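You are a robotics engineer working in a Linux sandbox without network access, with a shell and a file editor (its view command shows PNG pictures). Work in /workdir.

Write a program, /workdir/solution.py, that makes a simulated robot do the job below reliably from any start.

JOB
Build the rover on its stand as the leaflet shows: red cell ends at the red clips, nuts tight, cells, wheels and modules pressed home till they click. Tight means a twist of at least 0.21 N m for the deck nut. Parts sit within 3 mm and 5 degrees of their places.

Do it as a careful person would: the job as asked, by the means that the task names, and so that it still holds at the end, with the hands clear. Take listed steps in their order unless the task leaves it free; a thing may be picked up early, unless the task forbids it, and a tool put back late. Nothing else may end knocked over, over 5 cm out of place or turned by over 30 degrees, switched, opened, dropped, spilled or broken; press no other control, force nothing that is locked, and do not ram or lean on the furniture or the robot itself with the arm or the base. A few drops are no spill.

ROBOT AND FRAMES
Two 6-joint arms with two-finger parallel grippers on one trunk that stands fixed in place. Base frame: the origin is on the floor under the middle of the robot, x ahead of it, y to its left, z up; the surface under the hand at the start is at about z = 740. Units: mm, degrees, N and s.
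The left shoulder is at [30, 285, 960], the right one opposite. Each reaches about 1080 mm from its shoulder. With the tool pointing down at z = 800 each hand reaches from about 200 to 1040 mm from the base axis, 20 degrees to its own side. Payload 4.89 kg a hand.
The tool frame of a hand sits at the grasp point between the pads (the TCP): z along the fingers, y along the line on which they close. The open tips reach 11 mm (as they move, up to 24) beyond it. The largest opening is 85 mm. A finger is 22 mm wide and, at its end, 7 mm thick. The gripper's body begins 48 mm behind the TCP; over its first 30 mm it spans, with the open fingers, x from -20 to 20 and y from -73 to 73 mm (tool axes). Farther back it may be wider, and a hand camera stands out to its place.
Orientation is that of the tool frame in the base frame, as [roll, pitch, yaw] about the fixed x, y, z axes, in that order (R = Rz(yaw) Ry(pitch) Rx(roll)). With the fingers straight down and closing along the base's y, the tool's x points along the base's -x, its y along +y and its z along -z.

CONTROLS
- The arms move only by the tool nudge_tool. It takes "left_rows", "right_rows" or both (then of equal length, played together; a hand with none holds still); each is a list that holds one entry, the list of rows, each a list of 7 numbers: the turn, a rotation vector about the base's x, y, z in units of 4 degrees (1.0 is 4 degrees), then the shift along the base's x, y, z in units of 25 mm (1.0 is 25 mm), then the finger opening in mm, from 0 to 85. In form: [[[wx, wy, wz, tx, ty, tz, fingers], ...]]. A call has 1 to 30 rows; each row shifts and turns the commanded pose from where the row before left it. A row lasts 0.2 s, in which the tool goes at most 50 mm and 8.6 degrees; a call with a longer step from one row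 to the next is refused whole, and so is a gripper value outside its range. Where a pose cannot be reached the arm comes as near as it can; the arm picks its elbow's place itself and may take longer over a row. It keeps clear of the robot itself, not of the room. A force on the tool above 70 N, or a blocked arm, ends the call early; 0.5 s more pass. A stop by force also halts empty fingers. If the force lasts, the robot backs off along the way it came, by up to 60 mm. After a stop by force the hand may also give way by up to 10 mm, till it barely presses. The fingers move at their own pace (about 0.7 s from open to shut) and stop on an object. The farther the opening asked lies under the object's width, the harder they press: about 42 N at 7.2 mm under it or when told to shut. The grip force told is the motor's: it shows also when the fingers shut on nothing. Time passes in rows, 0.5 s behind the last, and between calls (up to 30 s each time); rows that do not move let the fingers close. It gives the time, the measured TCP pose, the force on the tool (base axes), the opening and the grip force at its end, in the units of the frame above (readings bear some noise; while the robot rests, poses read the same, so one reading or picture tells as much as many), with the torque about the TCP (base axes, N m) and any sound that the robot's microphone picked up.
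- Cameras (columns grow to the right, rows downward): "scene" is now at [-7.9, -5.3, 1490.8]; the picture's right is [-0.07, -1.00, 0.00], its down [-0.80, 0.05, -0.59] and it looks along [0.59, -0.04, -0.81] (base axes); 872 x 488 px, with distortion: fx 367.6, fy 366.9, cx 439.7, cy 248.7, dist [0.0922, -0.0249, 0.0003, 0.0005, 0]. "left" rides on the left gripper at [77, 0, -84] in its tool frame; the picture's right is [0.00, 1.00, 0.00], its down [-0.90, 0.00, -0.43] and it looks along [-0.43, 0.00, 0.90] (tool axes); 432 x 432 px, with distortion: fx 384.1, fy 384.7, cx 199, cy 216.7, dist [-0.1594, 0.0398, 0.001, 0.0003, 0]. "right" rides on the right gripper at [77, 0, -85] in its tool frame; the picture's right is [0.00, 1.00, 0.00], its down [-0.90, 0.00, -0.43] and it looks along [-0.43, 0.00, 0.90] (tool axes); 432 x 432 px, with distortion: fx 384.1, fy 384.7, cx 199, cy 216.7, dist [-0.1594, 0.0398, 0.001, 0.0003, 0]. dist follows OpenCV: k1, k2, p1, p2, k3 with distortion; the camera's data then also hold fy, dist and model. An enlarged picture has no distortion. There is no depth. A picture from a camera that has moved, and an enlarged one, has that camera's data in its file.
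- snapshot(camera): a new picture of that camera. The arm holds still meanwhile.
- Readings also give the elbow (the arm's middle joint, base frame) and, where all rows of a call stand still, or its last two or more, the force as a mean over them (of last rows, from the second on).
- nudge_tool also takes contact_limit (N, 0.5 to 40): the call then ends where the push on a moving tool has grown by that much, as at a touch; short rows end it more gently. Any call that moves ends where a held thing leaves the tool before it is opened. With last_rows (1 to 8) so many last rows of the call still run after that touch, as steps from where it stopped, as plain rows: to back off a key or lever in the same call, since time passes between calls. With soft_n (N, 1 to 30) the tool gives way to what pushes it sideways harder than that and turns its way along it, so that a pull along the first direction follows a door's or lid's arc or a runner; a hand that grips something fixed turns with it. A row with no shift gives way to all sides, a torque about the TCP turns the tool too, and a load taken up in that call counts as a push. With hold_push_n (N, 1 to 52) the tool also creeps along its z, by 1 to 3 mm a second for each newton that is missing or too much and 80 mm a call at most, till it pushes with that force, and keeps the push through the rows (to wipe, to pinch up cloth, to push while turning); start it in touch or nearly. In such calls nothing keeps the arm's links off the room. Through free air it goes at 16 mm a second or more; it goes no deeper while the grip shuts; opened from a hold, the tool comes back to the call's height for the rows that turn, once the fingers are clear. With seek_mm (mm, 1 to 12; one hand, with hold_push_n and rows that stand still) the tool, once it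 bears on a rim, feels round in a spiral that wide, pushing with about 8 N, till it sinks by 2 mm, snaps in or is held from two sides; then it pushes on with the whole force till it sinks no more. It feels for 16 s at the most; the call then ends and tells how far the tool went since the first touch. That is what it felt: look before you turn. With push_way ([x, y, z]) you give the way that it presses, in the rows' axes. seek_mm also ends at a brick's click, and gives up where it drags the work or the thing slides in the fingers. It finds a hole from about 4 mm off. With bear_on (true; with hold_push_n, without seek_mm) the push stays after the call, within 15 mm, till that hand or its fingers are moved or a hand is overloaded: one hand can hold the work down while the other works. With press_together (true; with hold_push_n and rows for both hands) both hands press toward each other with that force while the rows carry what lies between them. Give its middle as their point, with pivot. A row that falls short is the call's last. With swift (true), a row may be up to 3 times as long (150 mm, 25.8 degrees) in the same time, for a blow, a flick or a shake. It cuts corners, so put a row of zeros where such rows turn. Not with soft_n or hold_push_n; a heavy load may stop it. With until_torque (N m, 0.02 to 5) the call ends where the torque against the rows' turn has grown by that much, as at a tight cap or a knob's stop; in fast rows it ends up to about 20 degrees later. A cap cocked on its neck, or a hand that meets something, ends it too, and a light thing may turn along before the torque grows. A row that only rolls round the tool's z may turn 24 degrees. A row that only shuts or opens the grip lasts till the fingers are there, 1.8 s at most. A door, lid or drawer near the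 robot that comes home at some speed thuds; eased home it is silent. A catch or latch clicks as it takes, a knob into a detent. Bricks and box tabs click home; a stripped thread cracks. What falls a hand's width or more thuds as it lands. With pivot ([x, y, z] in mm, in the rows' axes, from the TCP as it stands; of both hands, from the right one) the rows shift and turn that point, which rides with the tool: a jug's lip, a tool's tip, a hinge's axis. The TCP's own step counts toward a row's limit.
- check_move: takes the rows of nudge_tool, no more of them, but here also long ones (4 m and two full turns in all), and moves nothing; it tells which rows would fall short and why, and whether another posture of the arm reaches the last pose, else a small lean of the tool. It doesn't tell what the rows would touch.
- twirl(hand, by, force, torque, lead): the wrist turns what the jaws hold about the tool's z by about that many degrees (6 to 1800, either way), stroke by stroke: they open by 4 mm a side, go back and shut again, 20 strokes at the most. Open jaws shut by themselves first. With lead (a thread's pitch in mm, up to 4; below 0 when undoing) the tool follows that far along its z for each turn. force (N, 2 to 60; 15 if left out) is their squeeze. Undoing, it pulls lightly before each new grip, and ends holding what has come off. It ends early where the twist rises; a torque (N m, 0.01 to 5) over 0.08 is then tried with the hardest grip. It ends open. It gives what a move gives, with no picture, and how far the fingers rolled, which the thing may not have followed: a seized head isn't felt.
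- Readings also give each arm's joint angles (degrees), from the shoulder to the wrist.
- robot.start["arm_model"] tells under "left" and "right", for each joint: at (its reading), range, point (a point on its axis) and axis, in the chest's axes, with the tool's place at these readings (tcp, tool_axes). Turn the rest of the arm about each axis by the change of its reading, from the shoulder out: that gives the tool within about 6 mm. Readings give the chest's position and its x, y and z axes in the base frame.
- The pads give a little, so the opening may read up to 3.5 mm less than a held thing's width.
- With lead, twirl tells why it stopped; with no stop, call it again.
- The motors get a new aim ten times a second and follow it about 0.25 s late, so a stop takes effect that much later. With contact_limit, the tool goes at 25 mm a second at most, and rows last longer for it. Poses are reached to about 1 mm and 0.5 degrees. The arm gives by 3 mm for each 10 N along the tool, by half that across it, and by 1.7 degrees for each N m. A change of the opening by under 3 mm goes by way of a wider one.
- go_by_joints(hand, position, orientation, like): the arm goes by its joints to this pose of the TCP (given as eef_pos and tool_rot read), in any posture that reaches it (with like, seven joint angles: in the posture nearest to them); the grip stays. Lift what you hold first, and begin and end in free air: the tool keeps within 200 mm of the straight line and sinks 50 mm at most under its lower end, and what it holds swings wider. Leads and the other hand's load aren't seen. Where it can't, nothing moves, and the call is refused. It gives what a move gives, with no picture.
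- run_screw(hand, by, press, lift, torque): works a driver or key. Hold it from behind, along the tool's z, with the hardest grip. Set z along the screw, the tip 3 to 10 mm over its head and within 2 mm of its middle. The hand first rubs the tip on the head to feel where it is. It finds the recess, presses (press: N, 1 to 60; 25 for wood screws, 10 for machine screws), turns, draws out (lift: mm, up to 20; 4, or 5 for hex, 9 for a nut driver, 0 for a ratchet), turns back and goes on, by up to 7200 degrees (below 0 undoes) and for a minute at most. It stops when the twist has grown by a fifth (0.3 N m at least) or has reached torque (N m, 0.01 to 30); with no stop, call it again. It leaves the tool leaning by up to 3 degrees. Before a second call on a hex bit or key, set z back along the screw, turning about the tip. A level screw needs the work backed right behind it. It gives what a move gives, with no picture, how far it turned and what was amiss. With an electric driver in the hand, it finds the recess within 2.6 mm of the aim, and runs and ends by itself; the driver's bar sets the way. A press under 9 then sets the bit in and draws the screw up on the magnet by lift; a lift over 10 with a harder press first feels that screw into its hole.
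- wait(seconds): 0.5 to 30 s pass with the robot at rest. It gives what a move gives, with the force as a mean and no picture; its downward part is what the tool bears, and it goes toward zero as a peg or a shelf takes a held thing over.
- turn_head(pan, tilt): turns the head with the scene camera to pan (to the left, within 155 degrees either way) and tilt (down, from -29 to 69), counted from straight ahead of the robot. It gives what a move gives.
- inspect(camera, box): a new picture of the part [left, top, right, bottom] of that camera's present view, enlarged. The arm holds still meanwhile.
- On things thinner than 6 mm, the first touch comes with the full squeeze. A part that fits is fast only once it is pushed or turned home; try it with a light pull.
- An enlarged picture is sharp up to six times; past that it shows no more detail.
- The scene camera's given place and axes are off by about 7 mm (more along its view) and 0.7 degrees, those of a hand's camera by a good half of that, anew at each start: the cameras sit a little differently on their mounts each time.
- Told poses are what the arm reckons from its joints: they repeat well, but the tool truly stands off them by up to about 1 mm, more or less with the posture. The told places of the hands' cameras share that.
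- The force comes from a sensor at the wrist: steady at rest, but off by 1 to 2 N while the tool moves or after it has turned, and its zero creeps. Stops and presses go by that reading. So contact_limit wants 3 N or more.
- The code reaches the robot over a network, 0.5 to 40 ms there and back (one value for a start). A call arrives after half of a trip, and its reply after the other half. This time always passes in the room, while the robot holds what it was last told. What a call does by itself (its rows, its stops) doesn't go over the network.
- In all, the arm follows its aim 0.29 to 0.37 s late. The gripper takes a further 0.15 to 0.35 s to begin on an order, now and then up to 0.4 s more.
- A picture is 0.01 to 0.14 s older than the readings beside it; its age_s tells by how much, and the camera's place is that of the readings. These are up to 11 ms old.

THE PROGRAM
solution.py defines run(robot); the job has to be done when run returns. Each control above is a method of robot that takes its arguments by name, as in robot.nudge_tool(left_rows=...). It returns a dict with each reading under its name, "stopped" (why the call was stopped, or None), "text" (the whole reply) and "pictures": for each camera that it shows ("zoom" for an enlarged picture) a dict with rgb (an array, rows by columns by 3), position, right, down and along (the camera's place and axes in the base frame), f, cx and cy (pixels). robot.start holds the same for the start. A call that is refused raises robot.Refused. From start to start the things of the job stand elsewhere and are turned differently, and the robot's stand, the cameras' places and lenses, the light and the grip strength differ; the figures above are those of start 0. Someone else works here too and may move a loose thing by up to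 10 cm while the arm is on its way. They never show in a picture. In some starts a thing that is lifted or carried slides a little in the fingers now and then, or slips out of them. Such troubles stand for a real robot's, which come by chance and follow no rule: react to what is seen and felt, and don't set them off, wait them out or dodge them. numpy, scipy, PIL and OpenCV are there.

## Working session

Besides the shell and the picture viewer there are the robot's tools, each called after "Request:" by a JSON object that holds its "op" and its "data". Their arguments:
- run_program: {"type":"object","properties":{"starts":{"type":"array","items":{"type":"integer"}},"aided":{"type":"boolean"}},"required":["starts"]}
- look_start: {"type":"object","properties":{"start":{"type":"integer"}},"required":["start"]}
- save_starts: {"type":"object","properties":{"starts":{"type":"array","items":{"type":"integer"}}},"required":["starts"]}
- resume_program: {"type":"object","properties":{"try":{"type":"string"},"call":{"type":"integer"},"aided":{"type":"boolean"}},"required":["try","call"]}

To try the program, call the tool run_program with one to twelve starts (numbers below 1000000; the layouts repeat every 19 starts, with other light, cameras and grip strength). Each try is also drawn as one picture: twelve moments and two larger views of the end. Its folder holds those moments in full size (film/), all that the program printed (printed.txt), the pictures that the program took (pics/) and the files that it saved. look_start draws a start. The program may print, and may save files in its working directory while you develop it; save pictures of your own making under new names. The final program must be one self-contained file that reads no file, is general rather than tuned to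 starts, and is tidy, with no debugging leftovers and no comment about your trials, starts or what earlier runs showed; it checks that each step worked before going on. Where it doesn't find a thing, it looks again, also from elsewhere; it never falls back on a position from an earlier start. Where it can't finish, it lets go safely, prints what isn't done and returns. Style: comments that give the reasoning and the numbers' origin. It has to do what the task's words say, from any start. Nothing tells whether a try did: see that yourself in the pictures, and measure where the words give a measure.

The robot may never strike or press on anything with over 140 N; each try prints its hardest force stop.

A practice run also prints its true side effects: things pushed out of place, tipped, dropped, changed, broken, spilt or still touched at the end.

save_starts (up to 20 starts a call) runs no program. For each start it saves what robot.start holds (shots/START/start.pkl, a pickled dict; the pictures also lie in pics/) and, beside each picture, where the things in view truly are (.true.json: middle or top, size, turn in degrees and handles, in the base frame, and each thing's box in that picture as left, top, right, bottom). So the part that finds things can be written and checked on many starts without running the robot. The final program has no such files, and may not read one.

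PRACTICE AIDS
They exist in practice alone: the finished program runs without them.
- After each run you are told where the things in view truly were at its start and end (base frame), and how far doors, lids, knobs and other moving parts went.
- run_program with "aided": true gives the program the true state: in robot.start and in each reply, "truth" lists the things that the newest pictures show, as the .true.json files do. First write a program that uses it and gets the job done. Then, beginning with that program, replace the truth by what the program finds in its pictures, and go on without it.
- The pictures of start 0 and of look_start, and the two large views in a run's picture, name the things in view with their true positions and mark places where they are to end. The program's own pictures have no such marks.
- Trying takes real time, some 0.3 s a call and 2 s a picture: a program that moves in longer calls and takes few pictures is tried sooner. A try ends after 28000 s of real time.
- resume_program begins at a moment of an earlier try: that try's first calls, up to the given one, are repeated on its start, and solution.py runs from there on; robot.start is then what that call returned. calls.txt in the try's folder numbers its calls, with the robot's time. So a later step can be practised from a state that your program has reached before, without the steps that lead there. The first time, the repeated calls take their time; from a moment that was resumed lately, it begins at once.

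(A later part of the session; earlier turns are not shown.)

```bash
cd /workdir && cat src/10_models.py src/30_bench.py
```

```text
# ------------------------------------------------------------------------------------ the kit
# All sizes were measured on the kit itself.  The rover's frame has its origin on top of the
# chassis plate, midway between the studs, with x to the rear and y to the left.  A part's own
# frame has the rover's axes once it is fitted.

MAT_Z, TABLE_Z = -31, -41
PLATE_HEIGHT = 740 - TABLE_Z        # first guess, from the table's height; a touch settles it
STUD_X, CELL_X, POCKET_Y = 66, 22, 31.3
STUD_TOP, DECK_Z, DECK_TOP = 44, 20, 26


def chassis_model():
    model = (box((-84, 95), 55, (-5, 0), BLUE) + box((-115, -84), 39.5, (-5, 0), BLUE)
             + box((-108.2, -102.2), 12, (0, 6.3), BLACK))
    for a, b in itertools.product((-1, 1), (-1, 1)):
        if a > 0:                                       # the nose's slanted sides
            model += box(17, (0, -b * 13), (-5, 0), BLUE).at(frame((-99.3, b * 47.4, 0), turn(EZ * b * 26)))
        model += box((a * CELL_X - 8.8, a * CELL_X + 8.8), (b * 33.4, b * 37), (0, 12.5), RED if b < 0 else BLACK)
        pocket = box(10.4, (-21.2, -18.4), (0, 6), BLUE) + box(10.4, (18.4, 21.2), (0, 6), BLUE)
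        for c in (-1, 1):
            model += box((a * CELL_X + c * 9.6, a * CELL_X + c * 12.4), (b * 20.1, b * 25.9), (0, 8.5), BLACK)
            pocket += box((c * 10.4, c * 13.2), 21.2, (0, 9), BLUE)
        model += pocket.at(frame((a * STUD_X, b * POCKET_Y, 0)))
    for x in (-STUD_X, STUD_X):
        model += post((0, 20.5), 4, BLUE, x) + post((20.5, STUD_TOP - 1), 4, WHITE, x)
    return model


CHASSIS = chassis_model()
STAND = (box((-121, 101), 30, (MAT_Z, -5), WOOD) + box(20, 61.5, (MAT_Z, -5), WOOD)
         + box((-121, -115.5), 30, (-5, -1), WOOD) + box((95.5, 101), 30, (-5, -1), WOOD)
         + box(20, (55.5, 61.5), (-5, -1), WOOD) + box(20, (-61.5, -55.5), (-5, -1), WOOD))
# The mat is a loose board that carries the stand, and wooden strips for the cells and the deck.
# Walls and a shelf close in the table behind and at both ends.
MAT = box((-200, 160), 430, (TABLE_Z, MAT_Z), NOTHING)
FLOOR = (box(900, 1200, (TABLE_Z - 30, TABLE_Z), NOTHING) + MAT + box((500, 900), 1200, 2000, NOTHING)
         + sum(box(900, (side * 740, side * 1200), 2000, NOTHING) for side in (1, -1))
         + sum(box((x - 1.5, x + 1.5), (160, 200), (MAT_Z, MAT_Z + 3), WOOD) for x in (41, 59, 96, 114))
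         + sum(box((68, 132), (y - 4, y + 4), (MAT_Z, MAT_Z + 8), WOOD) for y in (-235, -305)))
# The leaflet is an A3 board that leans back; its frame's origin is the middle of its foot.
LEAFLET = box((0, 5), 211, (0, 300), WHITE)
LEAFLET_LEAN, LEAFLET_COLUMNS, LEAFLET_ROWS = 30, (-202, -101, 0, 101, 202), (5, 95, 184.5, 272.5)


def spins(axis, count):
    return [frame(rotation=turn(axis * 360 * k / count)) for k in range(count)]


def both_ends(z, radius, paint):
    return post((z - 0.02, z), radius, paint) + post((-z, 0.02 - z), radius, paint)


class Kind:
    """One kind of part.

    key is the paint that gives it away.  ups are its axes that may point up as it lies, the
    usual one first.  axis is the one it is round about, if any, and twins are the turns that
    leave it unchanged.  Each grip is (point, closing direction, width, and the most and the least
    that the fingertips may reach past the point), the best grip first.
    """

    def __init__(self, name, count, solid, key, ups, grips, axis=None, twins=(np.eye(4),)):
        self.name, self.count, self.solid, self.key = name, count, solid, key
        self.ups, self.grips, self.axis, self.twins = ups, grips, axis, np.array(twins)
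        self.paints = np.unique(np.where(solid.paints == METAL, WHITE, solid.paints))
        self.ends_differ = len(twins) < 48
        self.skin = solid.skin(3)
        self.middle = (self.skin.min(0) + self.skin.max(0)) / 2
        self.radius = np.linalg.norm(self.skin - self.middle, axis=1).max()

    def resting(self, up, yaw, spot):
        """The pose with that axis up, its middle over the spot and its lowest point level with it."""
        rotation = turn(EZ * yaw) @ (swing(up, EZ) if up[2] > -1 else turn(EX * 180))
        middle = rotation @ self.middle
        return frame(spot - np.array([middle[0], middle[1], (self.skin @ rotation[2]).min()]), rotation)


FLIPS = spins(EX, 2)
SPACER = Kind('spacer', 2, post((-9.95, 9.95), 8, WHITE) + both_ends(10, 4.4, HOLE), WHITE, (EZ, EX),
              [((0, 0, 5), EY, 16, 6, 3), ((0, 0, 0), EY, 16, 6, 2), ((0, 0, 0), EZ, 20, 6, 3)], EZ,
              [s @ f for f in FLIPS for s in spins(EZ, 24)])
NUT = Kind('nut', 2, post((-6.9, 6.9), 13.8, METAL) + both_ends(6.95, 13.8, WHITE) + both_ends(7, 4.35, HOLE),
           WHITE, (EZ, EX), [((0, 0, 2), EY, 28, 4, 0)], EZ, [s @ f for f in FLIPS for s in spins(EZ, 24)])
WHEEL = Kind('wheel', 4, post((-7, 7), 27.7, BLACK) + post((-7.9, 7.9), 24, BLACK)
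             + both_ends(7.95, 20.3, WHITE) + both_ends(8, 3.2, HOLE), BLACK, (EZ, EX),
             [((0, 0, 0), EY, 56, 6, 0)], EZ, [s @ f for f in FLIPS for s in spins(EZ, 24)])
CELL = Kind('cell', 2, rod((0, -20, 0), (0, 32.2, 0), 9, GREEN) + rod((0, -32.2, 0), (0, -20, 0), 9, RED),
            GREEN, (EZ,), [((0, y, 0), EX, 18, 6, 3) for y in (0, 7, -7, 20, -20)] + [((0, 0, 0), EY, 65, 6, 0)], EY, spins(EY, 24))
MOTOR = Kind('motor', 4, box(10, (-3, 18), 10, YELLOW) + box(9.5, (-18, -3), 9.5, METAL)
             + rod((0, 18, 0), (0, 39, 0), 2.9, METAL), YELLOW, (EZ, EY),
             [((0, 2, 4), EX, 20, 7, 2)], twins=spins(EY, 4))
LINE = Kind('line sensor', 1, box(7.5, 28, (0, 10.7), RED)
            + sum(box((-8.4, -3), (y - 3, y + 3), (2.5, 11.4), BLACK) for y in (-20, 0, 20)),
            RED, (EZ, EX, -EX, -EZ), [((0, 0, 6), EY, 56, 3, 0)] + [((0, y, 6), EX, 16, 3, 0) for y in (0, 18, -18)])
DECK = Kind('deck', 1, box(103, 27, (0, 5.6), ORANGE) + box((-97, -91), 9, (5.6, 12.2), BLACK)
            + box(16, 2.9, (5.6, 12.2), BLACK) + post((5.6, 12.2), 4, BLACK, 94)
            + sum(post((5.6, 5.65), 4.5, HOLE, x) for x in (-STUD_X, STUD_X)), ORANGE, (EZ,),
            [((x, 0, 3), EY, 54, 6, 1) for x in (0, 30, -30, 60, -60)])
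BOARD = Kind('controller', 1, box(27.8, 21.8, (11, 13.5), GREEN) + box(21, 13, (0, 11), BLACK)
             + box(24, (16.2, 21.8), (13.5, 21), BLACK) + box(24, (-21.8, -16.2), (13.5, 21), BLACK)
             + box((-4, 12), 8, (13.5, 16), BLACK) + box((17.2, 28), 6.9, (13.5, 20), METAL)
             + box((17.2, 28), 6.9, (20, 20.05), WHITE) + post((13.5, 17.5), 3.5, RED, -17.8),
             GREEN, (EZ, -EZ, EY, -EY), [((0, 0, 15), EY, 44, 8, 2), ((0, 0, 13), EX, 56, 6, 2)])
SONAR = Kind('sonar', 1, box((1, 5), 22.8, (11.5, 33.8), TEAL) + box(7.3, 15.9, (0, 10.7), BLACK)
             + sum(rod((-7.8, y, 23), (1, y, 23), 7.8, METAL) + rod((-7.85, y, 23), (-7.8, y, 23), 6.7, BLACK)
                   for y in (-13, 13)),
             TEAL, (EZ, -EX, EX), [((3, 0, 23), EY, 46, 8, 2), ((-1.4, 0, 23), EX, 13, 6, 2)])
BEACON = Kind('beacon', 1, post((0, 7.4), 7.8, BLACK) + post((7.4, 22), 8, PURPLE) + post((22, 24.3), 7.2, PURPLE)
              + post((24.3, 25.6), 5, PURPLE), PURPLE, (EZ, EX), [((0, 0, 14), EY, 16, 8, 2), ((0, 0, 12.8), EZ, 26, 6, 3)],
              EZ, spins(EZ, 24))
PLATE = Kind('chassis', 1, CHASSIS, BLUE, (EZ,), [])
# Parts with a telling colour come first: once found, they can't be taken for a plain one.
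KINDS = (DECK, MOTOR, CELL, BOARD, LINE, SONAR, BEACON, WHEEL, NUT, SPACER)


def fingertip(width):
    """How far the tips reach past the TCP: they swing on 57.5 mm links, 11 mm when wide open."""
    return np.sqrt(57.5 ** 2 - (width / 2 - 5.7) ** 2) - 33.2


def fingers(width):
    """The two fingers in the tool's frame; the first two pieces are their pads."""
    half, tip = width / 2, fingertip(width)

    def link(a, b, across):
        a, b = np.array([0, *a]), np.array([0, *b])
        return box(across, 6, np.linalg.norm(b - a) / 2 + 3, HAND).at(frame((a + b) / 2, swing(EZ, b - a)))

    pad = box(11, (half, half + 7.5), (tip - 37.5, tip), HAND)
    back = box(8.5, (half + 7.5, half + 13), (tip - 40, tip - 6), HAND)
    links = (link((half + 8, tip - 42), (half + 25, tip - 51), 14)
             + link((half + 25, tip - 51), (64 + width / 20, -72 - width / 7), 14)
             + link((half + 7, tip - 45), (13, -77), 19.5))
    return sum(piece + piece.at(frame(rotation=turn(EZ * 180))) for piece in (pad, back, links))


# The gripper's body, the wrist, the camera and the plug opposite it.
PALM = (box(18, 22, (-92, -50), HAND) + box(20, 42, (-92, -68), HAND) + post((-140, -88), 38, HAND)
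        + post((-290, -140), 45, HAND) + box((30, 98), 17, (-125, -79), HAND) + box((-56, -30), 19, (-127, -78), HAND))


@functools.lru_cache(None)
def hand_model(width):
    """The whole hand at that opening, as a solid and as points on its surface."""
    solid = fingers(width)
    return solid + PALM, np.concatenate([solid.only(slice(2)).skin(3.7), solid.only(slice(2, None)).skin(7), PALM.skin(16)])


# ---------------------------------------------------------------------------- what lies where

FAINT, LIKELY, SURE = 0.1, 0.2, 0.4     # scores of a fit from which a part is taken to be there


def calibrate(views, pose, guess, spread, reaches, slack=1):
    """Fit the chassis and the camera's seat on its mount together; give both and the worst match.

    The chassis is held to the guess within spread.  A hand's camera sits within about 0.5 degrees
    and 5 mm (more along its view) of where it is told to; slack multiplies that.
    """
    mount = inverse(views[0].told) @ views[0].pose
    stiffness = np.diag(1 / np.r_[spread, slack * np.array([0.5, 0.5, 0.5, 5, 5, 10])])
    for reach in reaches:
        rows = [(stiffness, stiffness @ np.r_[twist_between(pose, guess), twist_between(mount, np.eye(4))])]
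        for view in views:
            outline = Outline(view, CHASSIS.at(pose), reach)
            by_chassis, shifts = outline.equations(pose, reach)
            rows.append((np.hstack([by_chassis, -outline.equations(view.pose, reach)[0]]), shifts))
        step = np.linalg.lstsq(*(np.concatenate(r) for r in zip(*rows)), rcond=None)[0]
        pose, mount = twisted(pose, step[:6]), twisted(mount, step[6:])
        for view in views:
            view.pose = view.told @ mount
    return pose, mount, min(float(Outline(v, CHASSIS.at(pose), 1).agreement().mean()) for v in views)


def find_chassis(view):
    """The chassis' pose in a picture that shows all of it, and the match.  Its nose faces the robot."""
    found = [(np.eye(4), 0)]
    for pixel in blobs(view, PLATE, None)[:3]:
        spot = view.on_level(pixel, PLATE_HEIGHT) - 5 * EZ
        for slack in (60, 25):                          # its looks change with its place, so search again from the find
            for guess in [pose for pose in guesses(view, PLATE, spot, slack, None) if pose[0, 0] > 0][:1]:
                found.append(settle([view], PLATE, guess, None, (0.01, 0.01, 10, 20, 20, 0.01), (12, 8, 6, 4, 3, 2, 1.5)))
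                spot = apply(found[-1][0], (*PLATE.middle[:2], -5))
        if found[-1][1] > 0.25:
            break
    return max(found, key=lambda f: f[1])


def mat_gains(view, rover):
    """The white balance that gives the mat its known colour."""
    points = np.array([(x, y, MAT_Z) for x in range(-180, 150, 10) for y in range(-400, 400, 10) if abs(y) > 85])
    pixels = view.project(apply(rover, points))
    colours = sample(view.raw, pixels[view.inside(pixels)][None])[0] + 1.0
    gains = MAT_COLOUR / np.median(colours / colours.mean(1, keepdims=True), 0)
    return gains / gains.mean()


def find_leaflet(view, rover):
    """The leaflet's pose in the rover's frame, by the dark lines between its drawings."""
    dark = ramp(cv2.morphologyEx(view.hsv[..., 2], cv2.MORPH_BLACKHAT, np.ones((5, 5))), 0.02, 0.12)
    dark *= ramp(cv2.blur(view.likeness(WHITE), (9, 9)), 0.5, 0.8)          # lines on blank paper only
    grid = np.array([(0, y, z) for y in LEAFLET_COLUMNS for z in np.arange(5, 180, 12)]
                    + [(0, y, z) for z in LEAFLET_ROWS[:3] for y in np.arange(-200, 200, 12)], float)

    def pose(x, y, yaw):
        return frame((x, y, TABLE_Z), turn(EZ * yaw) @ turn(EY * LEAFLET_LEAN))

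    best = (0, 210, 0, 0)
    for step, counts in ((5, (14, 45, 8)), (1.5, (4, 4, 4))):
        lines = cv2.GaussianBlur(dark, (0, 0), 0.5 * step * view.fineness())
        xs, ys, yaws = (middle + np.arange(-n, n + 1) * size
                        for middle, n, size in zip(best[1:], counts, (step, step, 0.35 * step)))
        places, tops = np.array([(x, y, 0) for x in xs for y in ys]), []
        for yaw in yaws:
            pixels = view.project(apply(rover, apply(pose(0, 0, yaw), grid) + places[:, None]))
            scores = (sample(lines, pixels) * view.inside(pixels)).mean(1)
            tops.append((scores.max(), *places[scores.argmax(), :2], yaw))
        best = max(tops)
    return pose(*best[1:])


def gap(obstacles, kind, pose):
    """The least distance, up to 50 mm, between a part at that pose and the obstacles."""
    near = obstacles.near(apply(pose, kind.middle), kind.radius + 50)
    return float(near.distances(apply(pose, kind.skin)).min(initial=50))


def grazing(sight):
    """Whether a line of sight goes down at less than 35 degrees."""
    return angle_between(sight, -EZ) > 55


class Part:
    def __init__(self, kind, pose, score=0.0):
        self.kind, self.pose, self.score = kind, pose, score
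        self.examined = False                           # whether a hand has had a close look at it

    def solid(self):
        return self.kind.solid.at(self.pose)

    def middle(self):
        return apply(self.pose, self.kind.middle)

    def tipped(self):
        """How far it is from lying the usual way up."""
        return float(np.degrees(np.arccos(np.clip((self.pose @ self.kind.twins)[:, 2, 2].max(), -1, 1))))

    def merit(self):
        """The score, less if it lies on its side or its back: a bare back matches all too easily."""
        return self.score * (1, 0.8, 0.62)[round(self.tipped() / 90)]

    def overlaps(self, other):
        return np.linalg.norm(self.middle()[:2] - other.middle()[:2]) < min(self.kind.radius, 18) + 3


class Bench:
    """What is known to lie on the table."""

    def __init__(self, rover, leaflet):
        self.rover, self.leaflet = rover, leaflet
        self.loose, self.fitted = [], []                # fitted parts are kept in the rover's frame
        self.doubts = []                                # poor fits and last sightings of missing parts
        self.lost = []                                  # parts that a close look did not bear out

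    def built(self):
        """The rover as far as it is built, in its own frame."""
        return CHASSIS + sum(part.solid() for part in self.fitted)

    def things(self, but=None):
        fixed = (self.built() + STAND + LEAFLET.at(self.leaflet)).at(self.rover)
        return sum((part.solid() for part in self.loose if part is not but), fixed)

    def parts(self, kind):
        return [part for part in self.loose if part.kind is kind]

    def missing(self, kind):
        return kind.count - sum(part.kind is kind for part in self.loose + self.fitted)

    def lose(self, part):
        """Give up a part's place; the search for it starts there."""
        self.loose = [other for other in self.loose if other is not part]
        self.lost.append(part)
        self.doubts.append(Part(part.kind, part.pose, 1))

    def on_mat(self, point):
        """How far within the mat's border a point lies; below zero it is off the mat."""
        local = apply(inverse(self.rover @ MAT.poses[0]), point)
        return (MAT.halves[0] - np.abs(local))[..., :2].min(-1)

    def levels(self, view, kind, pixel):
        """The heights at which a part in that pixel may lie."""
        inside = self.on_mat(view.on_level(pixel, self.rover[2, 3] + MAT_Z + 5))
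        levels = [MAT_Z + 8] * (kind is DECK) + [MAT_Z] * int(inside > -25) + [TABLE_Z] * int(inside < 15)
        if self.built().at(self.rover).cast(view.eye, view.rays(pixel[None]))[1][0] >= 0:
            levels += [0] + [DECK_TOP for part in self.fitted if part.kind is DECK]
        return [self.rover[2, 3] + level for level in levels]

    def ground(self, view, part, others, slack):
        """The part moved along the line of sight till it rests on something, and fitted again.

        One picture tells distances poorly, but a part neither floats nor sinks into the floor.
        """
        pose, kind, ray = part.pose, part.kind, unit(part.middle() - view.eye)
        for _ in range(3):
            drop = min(gap(FLOOR.at(self.rover), kind, pose), max(0, gap(others, kind, pose)))
            if abs(drop) > slack:
                pose = shifted(pose, ray * drop / max(0.3, -ray[2]))
        if pose is part.pose:
            return part
        return Part(kind, *settle([view], kind, pose, others, resting_spread(pose, kind, 1, 0.1), (2, 1.5, 1)))

    def detect(self, view, kind, pixel, others):
        """The best fit of such a part that takes in that pixel."""
        found, slack = [Part(kind, np.eye(4))], max(12, 0.9 * kind.radius)
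        for level in self.levels(view, kind, pixel):
            spot = view.on_level(pixel, level + 10) - 10 * EZ
            near = others.near(spot, kind.radius + slack + 60)
            for guess in guesses(view, kind, spot, slack, near):
                middle = apply(guess, kind.middle)
                # It may hang over the mat's border, or lie on the rover's clips.
                tilt = 10 if abs(self.on_mat(middle)) < kind.radius or level > self.rover[2, 3] - 1 else 1
                part = Part(kind, *settle([view], kind, guess, near, resting_spread(guess, kind, tilt, tilt / 4), (5, 4, 2.5, 1.5)))
                found.append(self.ground(view, part, near, 2.5) if part.score > FAINT else part)
        return max(found, key=Part.merit)

    def search(self, views):
        """Add the parts that are missing and that one of these views shows."""
        for kind in filter(self.missing, KINDS):
            found, others = [], self.things()
            for view in views:
                view.set_mat(MAT.at(self.rover))
                pixels, misses = blobs(view, kind, others), 0
                for pixel in pixels[self.on_mat(view.on_level(pixels, self.rover[2, 3] + MAT_Z)) > -200]:
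                    sure = [part for part in found if part.score > SURE]
                    if misses == 10 or len(sure) >= self.missing(kind) and misses:
                        break
                    if all(part.solid().cast(view.eye, view.rays(pixel[None]))[1][0] < 0 for part in sure):
                        part = self.detect(view, kind, pixel, others)
                        found = [other for other in found if not (other.overlaps(part) and other.merit() < part.merit())]
                        found += [part] * (not any(other.overlaps(part) for other in found))
                        misses += part.score < SURE
            for part in sorted(found, key=lambda p: -p.score):
                least = SURE if any(other.kind is kind and other.overlaps(part) for other in self.lost) else LIKELY
                if part.score > FAINT and self.things().distances(part.middle()[None]).min() > 3:
                    (self.loose if part.score > least and self.missing(kind) else self.doubts).append(part)

    def measure(self, view, part):
        """Measure a known part anew; give False, and give it up, if it should show there and doesn't."""
        kind, others = part.kind, self.things(but=part).near(part.middle(), 200)
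        if shown(view, kind, part.pose, others) < 0.3:
            return True
        view.set_mat(MAT.at(self.rover))
        fresh, found, view = self.detect(view, kind, view.project(part.middle()), others), [], view.lenient()
        # It most likely lies flat, but it may also lean on something.
        for pose, tilt, trust in ((fresh.pose, 0.7, 1.1), (fresh.pose, 12, 1), (part.pose, 12, 1)):
            reaches = (2, 1.5, 1, 0.7) if tilt < 1 else (5, 4, 3, 2, 1.5, 1, 0.7)
            one = Part(kind, *settle([view], kind, pose, others, resting_spread(pose, kind, tilt, tilt * 0.4), reaches))
            one = self.ground(view, one, others, 0.6) if one.score > FAINT else one
            found.append((one.merit() * trust, one))
        best = max(found, key=lambda f: f[0])[1]
        if best.score < LIKELY or others.distances(best.middle()[None]).min(initial=9) < -4:
            self.lose(part)
            return False
        # A grazing view tells distances poorly: it only moves a part that has plainly gone elsewhere.
        if not grazing(part.middle() - view.eye) or np.linalg.norm(best.middle() - part.middle()) > 5:
            part.pose, part.score, part.examined = best.pose, best.score, True
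        return True

    def follow_rover(self, views, others, reach):
        """Measure the rover anew, for it has play in its stand and the mat can slide; give it as seen, or None.

        Its height doesn't change, but a view from the side shows how far the arm errs in height there.
        """
        reaches = [r for r in (16, 12, 9, 6, 4, 2.5, 1.5, 1, 0.7) if r <= reach]
        spread = (0.01, 0.01, reach / 8, reach / 2, reach / 2, 1 if grazing(views[0].pose[:3, 2]) else 0.01)
        pose, match = fit(views, self.built(), self.rover, spread, reaches, STAND.at(self.rover) + others)
        if match < LIKELY:
            return None
        self.rover = shifted(pose, EZ * (self.rover[2, 3] - pose[2, 3]))
        return pose
```

```bash
cd /workdir && cat src/40_arm.py src/50_plan.py
```

```text
# ------------------------------------------------------------------------------------ the arms

DOWN = np.diag([-1.0, 1.0, -1.0])       # fingers straight down, camera on the robot's side


class Trouble(Exception):
    """A step did not go as planned."""


def pointing(yaw=0, tilt=0):
    """The tool pointing down, turned by yaw and then tilted so as to raise its camera."""
    return turn(EZ * yaw) @ DOWN @ turn(EY * tilt)


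def upright(pose):
    """The nearest rotation in which the tool points straight down."""
    return swing(pose[:3, 2], -EZ) @ pose[:3, :3]


def between(start, goal, step, long_way=False):
    """Poses on the straight way from start to goal, at most step mm and 8 degrees apart."""
    lean = turn_vector(swing(start[:3, 2], goal[:3, 2]))
    roll = turn_vector((turn(lean) @ start[:3, :3]).T @ goal[:3, :3])[2]
    roll -= long_way * np.copysign(360, roll)
    shift = goal[:3, 3] - start[:3, 3]
    count = int(max(np.linalg.norm(shift) / step, (np.linalg.norm(lean) + abs(roll)) / 8)) + 1
    return [frame(start[:3, 3] + share * shift, turn(lean * share) @ start[:3, :3] @ turn(EZ * roll * share))
            for share in np.arange(1, count + 1) / count]


class Arm:
    """One arm with its gripper and camera."""

    JOINTS = [0, 1, 3, 4, 5, 6]         # the readings have a seventh entry that never moves

    def __init__(self, robot, side, readings):
        self.robot, self.side, self.readings = robot, side, readings
        self.sign = 1 if side == 'left' else -1
        self.opening, self.load, self.clicked = 85, None, False
        self.other = self.aside = self.parked = None    # the other arm; this one's waiting pose, and its body there
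        self.mount, self.gains = np.eye(4), np.ones(3)
        self.camera = inverse(self.pose) @ View(robot.start['pictures'][side]).told
        model = robot.start['arm_model'][side]
        chest = frame(robot.start['chest position'], np.array(robot.start['chest axes']).T)
        self.zero, self.range = (np.array(model[key])[self.JOINTS] for key in ('at', 'range'))
        self.points = apply(chest, np.array(model['point'])[self.JOINTS])
        self.axes = unit(np.array(model['axis'])[self.JOINTS] @ chest[:3, :3].T)
        self.tool = chest @ frame(model['tcp'], np.array(model['tool_axes']).T)

    @property
    def pose(self):
        angles = self.readings[self.side + '_tool_rot']
        return frame(self.readings[self.side + '_eef_pos'], Rotation.from_euler('xyz', angles, degrees=True).as_matrix())

    @property
    def joints(self):
        return np.array(self.readings[self.side + '_joint angles'])[self.JOINTS]

    @property
    def width(self):
        return self.readings[self.side + '_width']

    @property
    def force(self):
        return np.array(self.readings[self.side + '_contact_force'])

    def chain(self, joints):
        """The tool's pose at these joint angles, with a point on each joint's axis and that axis."""
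        rotation, shift, points, axes = np.eye(3), np.zeros(3), [], []
        for point, axis, angle in zip(self.points, self.axes, joints - self.zero):
            points.append(rotation @ point + shift)
            axes.append(rotation @ axis)
            rotation = rotation @ turn(axis * angle)
            shift = points[-1] - rotation @ point
        return frame(shift, rotation) @ self.tool, np.array(points), np.array(axes)

    def leeway(self, joints):
        """How many degrees more than is needed they keep from the stops, and from a straight elbow or wrist."""
        room = np.minimum(joints - self.range[:, 0], self.range[:, 1] - joints) - (3, 3, 7, 3, 3, 3)
        return min(*room, 70 - abs(abs(joints[4]) - 90))

    def solve(self, goal, joints=None, spare=0):
        """Joint angles with that leeway for a pose, near the given ones or in the usual posture; or None."""
        fresh = joints is None
        if fresh:
            roll = turn_vector(self.tool[:3, :3].T @ swing(goal[:3, 2], self.tool[:3, 2]) @ goal[:3, :3])[2]
            joints = self.zero + np.eye(6)[5] * roll * np.sign(self.axes[5] @ self.tool[:3, 2])
        for _ in range(30):
            pose, points, axes = self.chain(joints)
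            # A radian counts as 300 mm; the damping keeps the steps small near full stretch.
            error = np.r_[goal[:3, 3] - pose[:3, 3], 300 * np.radians(turn_vector(goal[:3, :3] @ pose[:3, :3].T))]
            if np.linalg.norm(error) < 0.5:
                if fresh:
                    joints[5] = (joints[5] + 180) % 360 - 180
                return joints if self.leeway(joints) > spare else None
            jacobian = np.vstack([np.cross(axes, pose[:3, 3] - points).T, 300 * axes.T])
            step = np.degrees(jacobian.T @ np.linalg.solve(jacobian @ jacobian.T + 25 * np.eye(6), error))
            joints = joints + step * min(1, 20 / np.abs(step).max())
        return None

    def links(self, joints):
        """Points along the forearm and the wrist, which are about 55 mm in radius."""
        points = self.chain(joints)[1]
        return np.concatenate([np.linspace(a, b, 4) for a, b in zip(points[2:4], points[3:5])])

    def body(self, joints):
        """The arm and the hand as rods thick enough to take in their housings and the camera."""
        pose, points, _ = self.chain(joints)
        points = [*points[1:], apply(pose, 20 * EZ)]
        return sum(rod(a, b, 95, HAND) for a, b in zip(points, points[1:]) if np.linalg.norm(b - a) > 1)

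    def clears(self, joints, obstacles, neighbour):
        """Whether the links keep off the obstacles, and links and hand off the other arm's body."""
        pose, links = self.chain(joints)[0], self.links(joints)
        hand = apply(pose, np.outer((0, -80, -160), EZ))
        return obstacles.distances(links).min() > 65 and neighbour.distances(np.r_[links, hand]).min() > 100

    def route(self, start, goal, joints, step=40):
        """A straight way that the joints can follow, as (pose, joint angles) pairs, or None.

        The wrist turns less than a full circle, so it may have to roll the long way round.
        """
        for long_way in (False, True):
            found, angles = [], joints
            for pose in between(start, goal, step, long_way):
                angles = self.solve(pose, angles, min(0, self.leeway(joints) - 2))
                if angles is None:
                    break
                found.append((pose, angles))
            else:
                return found
        return None

    def call(self, control, **arguments):
        reply = getattr(self.robot, control)(**arguments)
        self.readings.update(reply)
        self.clicked |= any(line.startswith('heard') and ('snap' in line or 'click' in line)
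                            for line in reply['text'].splitlines())
        return reply

    def play(self, poses, **options):
        """Go through these poses; give the reason if the move ended early."""
        poses = [self.pose, *poses]
        rows = [[*map(float, turn_vector(b[:3, :3] @ a[:3, :3].T) / 4), *map(float, (b[:3, 3] - a[:3, 3]) / 25),
                 float(self.opening)] for a, b in zip(poses, poses[1:])]
        for first in range(0, len(rows), 30):
            stopped = self.call('nudge_tool', **{self.side + '_rows': [rows[first:first + 30]]}, **options)['stopped']
            if stopped:
                return stopped
        return None

    def follow(self, poses):
        """Go through these poses in free air."""
        stopped = self.play([*poses, poses[-1]])
        if stopped:
            raise Trouble(f'the {self.side} arm was stopped: {stopped}')
        error = twist_between(self.pose, poses[-1])
        if np.linalg.norm(error[3:]) > 12 or np.linalg.norm(error[:3]) > 4:
            raise Trouble(f'the {self.side} arm fell short of its aim')

    def line(self, goal, step=25):
        self.follow(between(self.pose, goal, step))

    def trim(self, goal, tolerance=0.2):
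        """Go to a pose nearby and take out what the arm's sag leaves over."""
        for _ in range(4):
            error = twist_between(self.pose, goal)
            if np.linalg.norm(error[3:]) < tolerance and np.linalg.norm(error[:3]) < tolerance:
                break
            self.line(goal, 10)

    def feel(self, goal, limit=4, step=4):
        """Go slowly toward a pose; give whether something was touched on the way."""
        return self.play(between(self.pose, goal, step), contact_limit=limit) is not None

    def press(self, way, force, **options):
        """Push along a way with that force for 1.6 s, then take the load off.

        The arm gives by about 0.25 mm for each N, and would lunge that far when the fingers open.
        """
        self.play([self.pose] * 8, hold_push_n=force, push_way=way.tolist(), **options)
        self.play([shifted(self.pose, 0.25 * min(0, self.force @ way) * way)] * 2)

    def grip(self, opening):
        self.opening = float(np.clip(opening, 0, 85))
        self.play([self.pose] * 2)

    def look(self):
        """A view through the hand's camera; an enlargement of the whole picture has no distortion."""
        rows, columns = self.robot.start['pictures'][self.side]['rgb'].shape[:2]
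        picture = self.robot.inspect(camera=self.side, box=[0, 0, columns, rows])['pictures']['zoom']
        return View(picture, self.mount, self.gains, fingers(np.clip(self.width, 0, 85)).at(self.pose))

    def facing(self, point, distance, rotation):
        """The pose with that rotation from which the camera sees the point in its middle."""
        return frame(point - rotation @ apply(self.camera, EZ * distance), rotation)


# ------------------------------------------------------------------------------------ planning

HOVER = 40          # the hand takes its last look this far short of a grasp
PLAY = 7            # the fingers open by this much to let go
AWKWARD = 22        # a plan that costs more slants the hand in a tight spot
BARRED = 100        # a cost that rules a pose out


def clearance(obstacles, width, pose):
    """The least distance, up to 8 mm, between the hand at that pose and the obstacles."""
    solid, skin = hand_model(round(width))
    obstacles = obstacles.at(inverse(pose))
    near = solid.distances(obstacles.poses[:, :3, 3]).min(0) < np.linalg.norm(obstacles.halves, axis=1) + 8
    return float(obstacles.only(near).distances(skin).min(initial=8))


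def lean(pose):
    """How far the fingers point from straight down."""
    return np.degrees(np.arccos(np.clip(-pose[..., 2, 2], -1, 1)))


def turned(poses, other):
    """By how much these poses are turned against another."""
    return np.degrees(np.arccos(np.clip(((poses[..., :3, :3] * other[:3, :3]).sum((-2, -1)) - 1) / 2, -1, 1)))


def backed(pose, distance):
    """The hand drawn back along its fingers."""
    return shifted(pose, -distance * pose[:3, 2])


class Place:
    """Where a part is to go: its pose there, and the way by which it comes in.

    The part starts travel mm short of that pose, and slant is how far the fingers may point off
    the way.  Within catch mm of the pose it may be let go; without a catch it has to click.
    turns are the other poses that would do as well.
    """

    def __init__(self, kind, pose, travel, slant, catch=None, way=-EZ, turns=None):
        self.kind, self.pose, self.travel, self.slant, self.catch, self.way = kind, pose, travel, slant, catch, way
        self.turns = np.array(kind.twins if turns is None else turns)

    def short(self, pose, distance):
        return shifted(pose, -distance * self.way)

    def at(self, rover):
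        return Place(self.kind, rover @ self.pose, self.travel, self.slant, self.catch, rover[:3, :3] @ self.way, self.turns)


class Plan:
    """A way to take a part and set it in a place: the hand's poses at both ends."""

    def __init__(self, cost, arm, part, place, width, pick, opening, slide, put):
        self.cost, self.arm, self.part, self.place, self.width = cost, arm, part, place, width
        self.pick, self.opening, self.slide, self.put = pick, opening, slide, put
        self.hover = backed(pick, HOVER)
        self.turn = inverse(place.pose) @ put @ inverse(pick) @ part.pose      # which of the place's turns it is

    def fits(self, width):
        """Whether that reading of the opening means the part is held; the pads give up to 3.5 mm."""
        return -4.5 < width - self.width < 2.5


@functools.lru_cache(None)
def grasps(kind):
    """All different grasps of a kind as (cost, width, the hand's pose in the part's frame)."""
    found = {}
    for rank, (point, closing, width, most, least) in enumerate(kind.grips):
        for side, angle in itertools.product((1, -1), range(0, 360, 15)):
            along = turn(closing * angle) @ (EX if closing[2] else -EZ)
            rotation = np.array([np.cross(side * closing, along), side * closing, along]).T
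            # Gripping 6 mm off the pads' middle dodges a neighbour, or gets a tilted pad deeper.
            for offset, reach in itertools.product((0, 6, -6), np.arange(most, least - 0.1, -1.5)):
                pose = frame(point - rotation @ (offset, 0, fingertip(width) - reach), rotation)
                alike = min(tuple(twin.ravel()) for twin in np.round(kind.twins @ pose + 1e-6, 2))
                found.setdefault(alike, (1.5 * min(rank, 3) + abs(offset) / 5 + 0.6 * (most - reach), width, pose))
    return list(found.values())


def cheapest(poses, costs, judge):
    """(cost, pose, ...) for the best of these poses, or None; judge gives (added cost, ...) or None."""
    best = None
    for k in np.argsort(costs):
        if costs[k] >= (best[0] - 0.3 if best else BARRED):
            break
        verdict = judge(poses[k])
        if verdict and (best is None or costs[k] + verdict[0] < best[0]):
            best = (costs[k] + verdict[0], poses[k], *verdict[1:])
    return best


class Planner:
    """Chooses the arm and the grasp with which a part gets to a place and nothing is hit.

    failed lists the (arm, pose) of grasps that came to nothing; their like is avoided.
    """

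    def __init__(self, bench, part, failed=()):
        self.part, self.failed = part, failed
        self.floor, self.things = FLOOR.at(bench.rover), bench.things(but=part)
        self.known = {}

    def once(self, function, *arguments):
        """The function's result, worked out only the first time; the last argument is a pose."""
        key = (function.__name__, *arguments[:-1], arguments[-1].round(2).tobytes())
            self.known[key] = function(*arguments)

    def room(self, width, pose):
        """Clearance from things; the floor's height is well known, so 1.2 mm is ample there."""
        floor = clearance(self.floor, width, pose)
        return floor - 1.2 if floor < 1.2 else clearance(self.things, width, pose)

    def awkwardness(self, width, poses):
        """The costs of these poses at first sight: upright with the camera toward the robot is best."""
        tips = np.array([(x, y * (width / 2 + 3), fingertip(width), 1) for x in (-11, 11) for y in (-1, 1)])
        corners = (poses @ tips.T)[:, :3].transpose(0, 2, 1).reshape(-1, 3)
        sunk = self.floor.distances(corners).min(0).reshape(-1, 4).min(1) < 1.2
        return np.where(sunk | (lean(poses) > 61), BARRED, (lean(poses) / 20) ** 2 + 0.3 * (1 + poses[:, 0, 0]))

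    def reaches(self, arm, poses):
        joints = None
        for pose in poses:
            joints = arm.solve(pose, joints, 6)         # the way there needs some leeway
            if joints is None or not arm.clears(joints, self.floor + self.things, arm.other.parked):
                return False
        return True

    def slide(self, width, pose):
        """The shift along the floor that frees the part from under an overhang, or None."""
        shifts = [np.zeros(3)] + [turn(EZ * a) @ EX * far + 1.5 * EZ for far in (12, 25, 45) for a in range(0, 360, 45)]
        least = min(0.5, self.once(self.gap, self.part.pose) - 0.3)
        for shift in shifts:
            way = [shift * share for share in (0.5, 1)] + [shift + EZ * z for z in (6, 12, 20, 30, 45)]
            if (all(self.once(self.gap, shifted(self.part.pose, s)) > least for s in way)
                    and all(clearance(self.things, width, shifted(pose, s)) > 0.5 for s in way[::2])):
                return shift
        return None

    def gap(self, pose):
        return gap(self.things, self.part.kind, pose)

    def approach(self, width, pose):
        """(cost, opening, slide) of coming in to grasp at that pose, or None."""
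        options = []
        for spare in (16, 10, 6) if self.room(width, pose) >= 1 else ():
            opening = min(85, width + spare)
            room = min(self.room(opening, backed(pose, back)) for back in (0, 12, 26, HOVER))
            if room >= 1:
                options.append((0.3 * (16 - spare) + 1.5 * max(0, 5 - room), opening))
            if room >= 5:
                break
        slide = self.slide(width, pose) if options else None
        return None if slide is None else (*min(options), slide)

    def judge_pick(self, arm, width, pose):
        approach, hover = self.once(self.approach, width, pose), backed(pose, HOVER)
        if not approach or not self.reaches(arm, (pose, hover, shifted(pose, 90 * EZ))):
            return None
        eye, skin = (hover @ arm.camera)[:3, 3], apply(self.part.pose, self.part.kind.skin[::7])
        hidden = np.mean(self.things.cast(eye, unit(skin - eye))[0] < np.linalg.norm(skin - eye, axis=1) - 3)
        tried = sum(other is arm and turned(pose, before) < 20 and np.linalg.norm(pose[:3, 3] - before[:3, 3]) < 25
                    for other, before in self.failed)
        return approach[0] + 6 * hidden + 4 * tried, *approach[1:]

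    def entry(self, width, place, pose):
        """The clearance on the way in to a place, while letting go and on the way out."""
        room = 8
        for opening, at in ((width, pose), (width + PLAY, pose), (width + PLAY, backed(pose, 15)),
                            (width, place.short(pose, place.travel / 2)), (width, place.short(pose, place.travel))):
            room = min(room, self.room(opening, at)) if room >= 1 else room
        return room

    def judge_put(self, arm, width, place, pose):
        room, start = self.once(self.entry, width, place, pose), place.short(pose, place.travel)
        if room < 1 or not self.reaches(arm, (backed(pose, HOVER), pose, start, shifted(start, 60 * EZ))):
            return None
        # A camera that looks along the way in sees the errors that matter, those across it.
        sight = unit(pose[:3, 3] - (pose @ arm.camera)[:3, 3])
        return (max(0, 3 - room) + 8 * max(0, 0.7 - sight @ place.way),)

    def plan(self, place, arms, hovering=False):
        """The best plan, or None.  A hand that hovers over the part already is turned as little as may be."""
        kind, options, best = self.part.kind, [], None
        drops = (place.pose @ place.turns)[:, 2, 3] - place.pose[2, 3]
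        for cost, width, grasp in grasps(kind):
            picks, puts = self.part.pose @ kind.twins @ grasp, place.pose @ place.turns @ grasp
            slanting = puts[:, :3, 2] @ place.way < np.cos(np.radians(place.slant + 1))
            if lean(picks).min() > 61 or slanting.all():
                continue
            pick_costs = self.awkwardness(width, picks) + (turned(picks, arms[0].pose) / 25 if hovering else 0)
            put_costs = self.awkwardness(width, puts) + BARRED * slanting + drops / 3
            for rank, arm in enumerate(arms):
                own = cost + 0.7 * rank + np.linalg.norm(self.part.middle()[:2] - arm.points[0, :2]) / 150
                options.append((own + pick_costs.min() + put_costs.min(), own, arm, width, grasp,
                                picks, pick_costs, puts, put_costs))
        for least, cost, arm, width, grasp, picks, pick_costs, puts, put_costs in sorted(options, key=lambda o: o[0]):
            if least >= (0.85 * best.cost if best else BARRED):
                break
            if hand_model(round(width))[0].only(slice(2, None)).at(grasp).distances(kind.skin).min() < 0.5:
                continue
            pick = cheapest(picks, pick_costs, lambda pose: self.once(self.judge_pick, arm, width, pose))
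            put = pick and cheapest(puts, put_costs, lambda pose: self.judge_put(arm, width, place, pose))
            if put and (best is None or cost + pick[0] + put[0] < best.cost):
                best = Plan(cost + pick[0] + put[0], arm, self.part, place, width, *pick[1:], put[1])
        return best
```

```bash
cd /workdir && sed -n 1,290p src/60_build.py
```

```text
# ------------------------------------------------------------------------------------ the build

PITCH, THREAD = 1.25, 7.4       # the studs are M8, and a nut meets the thread this far above the deck
TIGHT = 0.3                     # N m, with a margin over the 0.21 asked
PUSH = 9                        # enough for every click; the mat slides from 11 N, a gripped part from 15
ATTEMPTS = 8                    # for each part
LOOKOUT = 60                    # from this height the camera sees the rover under a held wheel


def places():
    """The places in the order of the leaflet's steps, in the rover's frame."""
    studs, corners = (STUD_X, -STUD_X), [(x, side) for side in (1, -1) for x in (STUD_X, -STUD_X)]
    # Slanting fingers would meet the pockets' walls, so a spacer may slide the last bit by itself.
    spacer_turns = [frame(EZ * drop) @ twin for drop in (0, 6, 12) for twin in SPACER.twins]
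    return [
        *(Place(SPACER, frame((x, 0, 10)), 50, 60, 25, turns=spacer_turns) for x in studs),
        *(Place(CELL, frame((x, 0, 9)), 20, 0) for x in (CELL_X, -CELL_X)),
        Place(LINE, frame((-105.2, 0, 0)), 14, 0),
        *(Place(MOTOR, frame((x, side * POCKET_Y, 10), turn(EZ * (90 - 90 * side))), 15, 15, 4) for x, side in corners),
        Place(DECK, frame((0, 0, DECK_Z)), 30, 15, 8),
        *(Place(NUT, frame((x, 0, DECK_TOP + 7)), 24, 0, 13) for x in studs),
        *(Place(WHEEL, frame((x, side * 65, 10), turn(EX * 90)), 20, 60, way=-side * EY) for x, side in corners),
        Place(BOARD, frame((0, 0, DECK_TOP)), 14, 0),
        Place(BEACON, frame((94, 0, DECK_TOP)), 14, 0),
        Place(SONAR, frame((-94, 0, DECK_TOP)), 14, 0),
    ]


class Builder:
    def __init__(self, robot):
        self.robot, self.readings = robot, dict(robot.start)
        self.arms = [Arm(robot, side, self.readings) for side in ('left', 'right')]     # the busy one first
        self.arms[0].other, self.arms[1].other = self.arms[::-1]
        self.bench = self.wide = self.held = None       # held: the plan by which the load was taken
        self.scene_mount, self.scene_gains = np.eye(4), np.ones(3)
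        self.failed, self.laid_out, self.faults = [], [], []

    # ---- getting about

    def is_free(self, arm, way):
        """Whether the hand, its load and the arm keep clear of everything along a route."""
        # The floor counts as 36 mm higher: a part not yet seen may stand that tall.
        obstacles = self.bench.things() + FLOOR.at(shifted(self.bench.rover, 36 * EZ))
        width, neighbour = arm.width if arm.load else max(arm.width, arm.opening), arm.other.body(arm.other.joints)
        return all(clearance(obstacles, width, pose) >= 7 and arm.clears(joints, obstacles, neighbour)
                   and (not arm.load or gap(obstacles, arm.load.kind, pose @ arm.load.pose) >= 7)
                   for pose, joints in way)

    def find_way(self, arm, goal):
        """Routes up, across and down to a pose, or None.  A load is carried low, in case it slips."""
        start = arm.pose
        for height, detour in itertools.product((20, 40, 60, 85, 120, 170, 240), (0, 1, 2)):
            corners = [shifted(pose, EZ * max(0, self.bench.rover[2, 3] + height - pose[2, 3])) for pose in (start, goal)]
            if detour == 1:                             # set the hand upright for the way across
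                corners[1:1] = [frame(pose[:3, 3], upright(pose)) for pose in corners]
            if detour == 2:                             # go by the middle of the table
                middle = self.bench.rover[:3, 3] + (-60, 100 * arm.sign, height)
                corners.insert(1, frame(middle, upright(start)))
            legs, joints = [], arm.joints
            for a, b in zip([start, *corners], [*corners, goal]):
                legs.append(arm.route(a, b, joints, 30))
                if legs[-1] is None:
                    break
                joints = legs[-1][-1][1]
            if legs[-1] and self.is_free(arm, sum(legs[1:-1], [])):
                return [[pose for pose, _ in leg] for leg in legs]
        return None

    def travel(self, arm, goal, opening=None):
        legs = self.find_way(arm, goal)
        if not legs:
            raise Trouble(f'there is no free way for the {arm.side} arm')
        for number, leg in enumerate(legs):
            if number == 1 and opening is not None:
                arm.opening = opening
            if number == 1 or np.abs(twist_between(arm.pose, leg[-1])).max() > 2:
                arm.follow(leg)

    def use(self, arm):
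        """Clear the table for one arm: the other waits out to its side."""
        if np.linalg.norm(arm.other.pose[:3, 3] - arm.other.aside[:3, 3]) > 20:
            self.travel(arm.other, arm.other.aside)
        self.arms = [arm, arm.other]

    def raise_hands(self):
        """Both hands high and ahead of their shoulders, where they hide nothing from the head."""
        for arm in self.arms:
            goal = frame((560, arm.sign * 330, 1150), pointing())
            if self.bench:
                self.travel(arm, goal)
            else:
                arm.line(goal)

    # ---- looking

    def zoom(self, centre, xs, ys, zs):
        """An enlarged view from the head of a region round a point."""
        pixels = self.wide.project(centre + np.array(list(itertools.product(xs, ys, zs))))
        box = np.clip([pixels.min(0) - 5, pixels.max(0) + 5], 0, self.wide.size).astype(int).ravel().tolist()
        return View(self.robot.inspect(camera='scene', box=box)['pictures']['zoom'], self.scene_mount, self.scene_gains)

    def overview(self):
        """Views of the mat's two halves and of the table round them."""
        return [self.zoom(self.bench.rover[:3, 3], (-280, 230), (-60 * side, 540 * side), (TABLE_Z, 0)) for side in (1, -1)]

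    def find_rover(self):
        """Find the chassis and the leaflet from the head, turning it if need be; give the view."""
        for head in (None, (0, 55), (25, 55), (-25, 55), (0, 40)):
            if head:
                self.robot.turn_head(pan=head[0], tilt=head[1])
            self.wide = View(self.robot.snapshot(camera='scene')['pictures']['scene'])
            spots = self.wide.on_level(blobs(self.wide, PLATE, None), PLATE_HEIGHT)
            for spot in spots[np.linalg.norm(spots[:, :2] - (600, 0), axis=1) < 400][:2]:
                view = self.zoom(spot, (-150, 400), (-250, 250), (TABLE_Z, 120))
                rover, score = find_chassis(view)
                if score > LIKELY:
                    self.scene_gains = mat_gains(view, rover)
                    view.balance(self.scene_gains)
                    self.bench = Bench(rover, find_leaflet(view, rover))
                    return view
        raise Trouble('the chassis is not to be seen')

    def touch(self, arm, point, reach):
        """Feel with shut fingers for a top within reach of that point's height; give how much higher it is."""
        above = frame(point + EZ * (fingertip(0) + reach), upright(arm.pose))
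        self.travel(arm, above, opening=0)
        felt = arm.feel(shifted(above, -2 * reach * EZ), step=2)
        rise = arm.pose[2, 3] - fingertip(0) - point[2]
        arm.line(backed(arm.pose, HOVER))
        if not felt:
            raise Trouble('nothing was felt where something should be')
        return rise

    def calibrate_hand(self, arm, first):
        """Find how a hand's camera sits, from views of the chassis; the first hand also places the rover.

        Turning the hand between views tells the camera's place from the rover's; shifting it tells their turns apart.
        """
        self.use(arm)
        rover, views, match = self.bench.rover, [], 0
        spread = (0.3, 0.3, 2, 20, 20, 3) if first else (0.1, 0.1, 0.1, 0.7, 0.7, 0.7)
        for distance, y, yaw, tilt in ((300, 0, 0, -20), (240, 70, 0, 10), (240, -70, 0, 10), (240, 0, -75 * arm.sign, 0),
                                       (240, 0, 75 * arm.sign, 0), (240, 0, 150 * arm.sign, -10)):
            pose = arm.facing(rover[:3, 3] + y * EY, distance, pointing(yaw, tilt))
            if not self.find_way(arm, pose):
                continue
            self.travel(arm, pose, opening=85)
            views.append(arm.look())
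            if len(views) == 1:
                arm.gains = mat_gains(views[0], rover)
                views[0].balance(arm.gains)
            if match < SURE:                            # no good fit so far: start afresh from this view
                for view in views:
                    view.pose = view.told
                seen, score = find_chassis(views[-1])
                rover = seen if score > FAINT else self.bench.rover
            rover, arm.mount, match = calibrate(views, rover, self.bench.rover, spread, (12, 9, 6, 4, 2.5, 1.5))
        if first and match > 0.3:
            self.bench.rover = rover
            self.travel(arm, frame(rover[:3, 3] + 100 * EZ, pointing()))
            self.bench.rover = shifted(rover, EZ * self.touch(arm, rover[:3, 3], 20))   # the plate's middle is bare
            spread = (0.3, 0.3, 2, 20, 20, 0.05)
        rover, arm.mount, match = calibrate(views, rover, self.bench.rover, spread, (3, 2, 1.5, 1, 0.7))
        if match < 0.3:
            raise Trouble(f'the {arm.side} camera does not make out the chassis')
        if first:
            self.bench.rover = rover
        return views

    def prepare(self):
        """Find the rover, calibrate the three cameras on it and find all parts."""
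        self.raise_hands()
        views = [self.find_rover(), *self.overview()]
        seen = self.bench.rover
        for arm in self.arms:                           # clear of the other arm's work, and of the walls
            arm.aside = frame((350, seen[1, 3] + arm.sign * 500, 1050), pointing())
            arm.parked = arm.body(arm.solve(arm.aside))
        self.arms.sort(key=lambda arm: -arm.sign * seen[1, 3])
        close = [view for k, arm in enumerate(list(self.arms)) for view in self.calibrate_hand(arm, k == 0)]
        for view in views:
            view.pose = shifted(view.pose, self.bench.rover[:3, 3] - seen[:3, 3])
        self.scene_mount = calibrate(views, self.bench.rover, self.bench.rover, (0.01,) * 6, (4, 3, 2, 1.5, 1), 2)[1]
        self.bench.leaflet = find_leaflet(views[0], self.bench.rover)
        self.bench.search(views[1:])
        self.bench.search(close[1::2])
        self.hunt(KINDS, lambda: not any(map(self.bench.missing, KINDS)))

    def survey(self):
        """Look over the whole table again from the head, and give up parts that have plainly gone."""
        self.raise_hands()
        views = self.overview()
        self.bench.follow_rover(views, None, 16)
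        for part in list(self.bench.loose):
            others = self.bench.things(but=part).near(part.middle(), 200)
            spread = resting_spread(part.pose, part.kind, 2, 2)
            scores = [settle([view], part.kind, part.pose, others, spread)[1]
                      for view in views if shown(view, part.kind, part.pose, others) > 0.8]
            if max(scores, default=1) < FAINT:
                self.bench.lose(part)
        return views

    def peer(self, point, distance, yaws=(0, 60, -60, 120, -120)):
        """A view of a point through one hand's camera, in a list; empty if no hand gets there."""
        arms = sorted(self.arms, key=lambda arm: -arm.sign * (point[1] - self.bench.rover[1, 3]) - 150 * (arm is self.arms[0]))
        for yaw, tilt, arm in itertools.product(yaws, (5, -20, 25), arms):
            pose = arm.facing(point, distance, pointing(yaw, tilt))
            joints = arm.solve(pose)
            if joints is not None and arm.clears(joints, self.bench.things(), arm.other.parked):
                self.use(arm)
                if self.find_way(arm, pose):
                    self.travel(arm, pose, opening=85)
                    return [arm.look()]
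        return []

    def hunt(self, kinds, enough):
        """Look for missing parts: at the doubtful places, from the head, then all over the table."""
        grid = [(x, side * y, MAT_Z) for side in (1, -1) for y in (110, 330, 550) for x in (-190, -10, 170)]
        visited = []
        for spot in [None, *apply(self.bench.rover, grid)]:
            for _ in range(3 if spot is None else 1):
                doubts = [part for part in self.bench.doubts if part.kind in kinds and self.bench.missing(part.kind)
                          and not any(part.kind is other.kind and part.overlaps(other) for other in visited)]
                if doubts and not enough():
                    visited.append(max(doubts, key=lambda part: part.score))
                    self.bench.search(self.peer(visited[-1].middle(), 280 if visited[-1].score == 1 else 200))
            if enough():
                break
            self.bench.search(self.survey() if spot is None else self.peer(spot, 260))
        self.bench.doubts = [part for part in self.bench.doubts if self.bench.missing(part.kind) and part not in visited]

    def examine(self, part, yaws=(0, 60, -60, 120, -120)):
        """Measure a part from close above; give whether it is there."""
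        return all(self.bench.measure(view, part) for view in self.peer(part.middle(), 170, yaws))

    def gather(self, kind):
        """Make sure of the loose parts of a kind: those that seem to lie oddly get a close look."""
        for part in self.bench.parts(kind):
            if not part.examined and (part.tipped() > 10 or part.score < 0.3 or self.bench.on_mat(part.middle()) < 0):
                self.examine(part)
        self.hunt([kind], lambda: self.bench.parts(kind))

    # ---- choosing

    def choose(self, place):
        """The best plan among the loose parts of that kind, or None."""
        best = None
        for part in sorted(self.bench.parts(place.kind), key=lambda p: np.linalg.norm(p.middle() - place.pose[:3, 3])):
            plan = Planner(self.bench, part, self.failed).plan(place, self.arms)
            if plan and (best is None or plan.cost < best.cost):
                best = plan
            if best and best.cost < 8 + place.slant / 5:
                break
        return best

    def relay(self, part):
        """A plan that lays a part out in the open, as nearly the right way up as may be, or None."""
        kind, planner = part.kind, Planner(self.bench, part, self.failed)
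        spots = apply(self.bench.rover, [(x, y, MAT_Z) for x in range(-160, 101, 20) for y in range(-380, 381, 20)])
        obstacles = self.bench.things() + planner.floor.only(FLOOR.paints == WOOD)
        room = np.minimum(obstacles.distances(spots).min(0), self.bench.on_mat(spots) + 30) - kind.radius
        costs = np.linalg.norm(spots - part.middle(), axis=1) + np.abs(spots[:, 1]) + 15 * np.maximum(0, 60 - room)
        found = []
        for up in kind.ups:
            tipped = Part(kind, kind.resting(up, 0, EZ)).tipped()
            # Moving it without righting it can help only once.
            if tipped > max(0, part.tipped() + (-30 if part in self.laid_out else 30)) + 1:
                continue
            for spot in spots[np.argsort(costs)[[0, 8]]]:
                pose = kind.resting(up, 0, spot)
                turns = [inverse(pose) @ kind.resting(up, yaw, spot) @ twin for yaw in range(0, 360, 30) for twin in kind.twins]
                plan = planner.plan(Place(kind, pose, 12, 60, turns=np.unique(np.round(turns, 4) + 0.0, axis=0)), self.arms)
                if plan:
                    found.append((plan.cost + tipped / 6, plan))
                    break
        return min(found, key=lambda f: f[0])[1] if found else None

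    def lay_out(self, parts):
        """Lay out the first of these parts that can be moved; give whether one could."""
        for part in parts:
            plan = self.relay(part)
            if plan:
                plan = self.take(plan)
                self.lay(plan.arm, plan.put)
                self.laid_out.append(part)
                return True
        return False

    def in_the_way(self, place):
```

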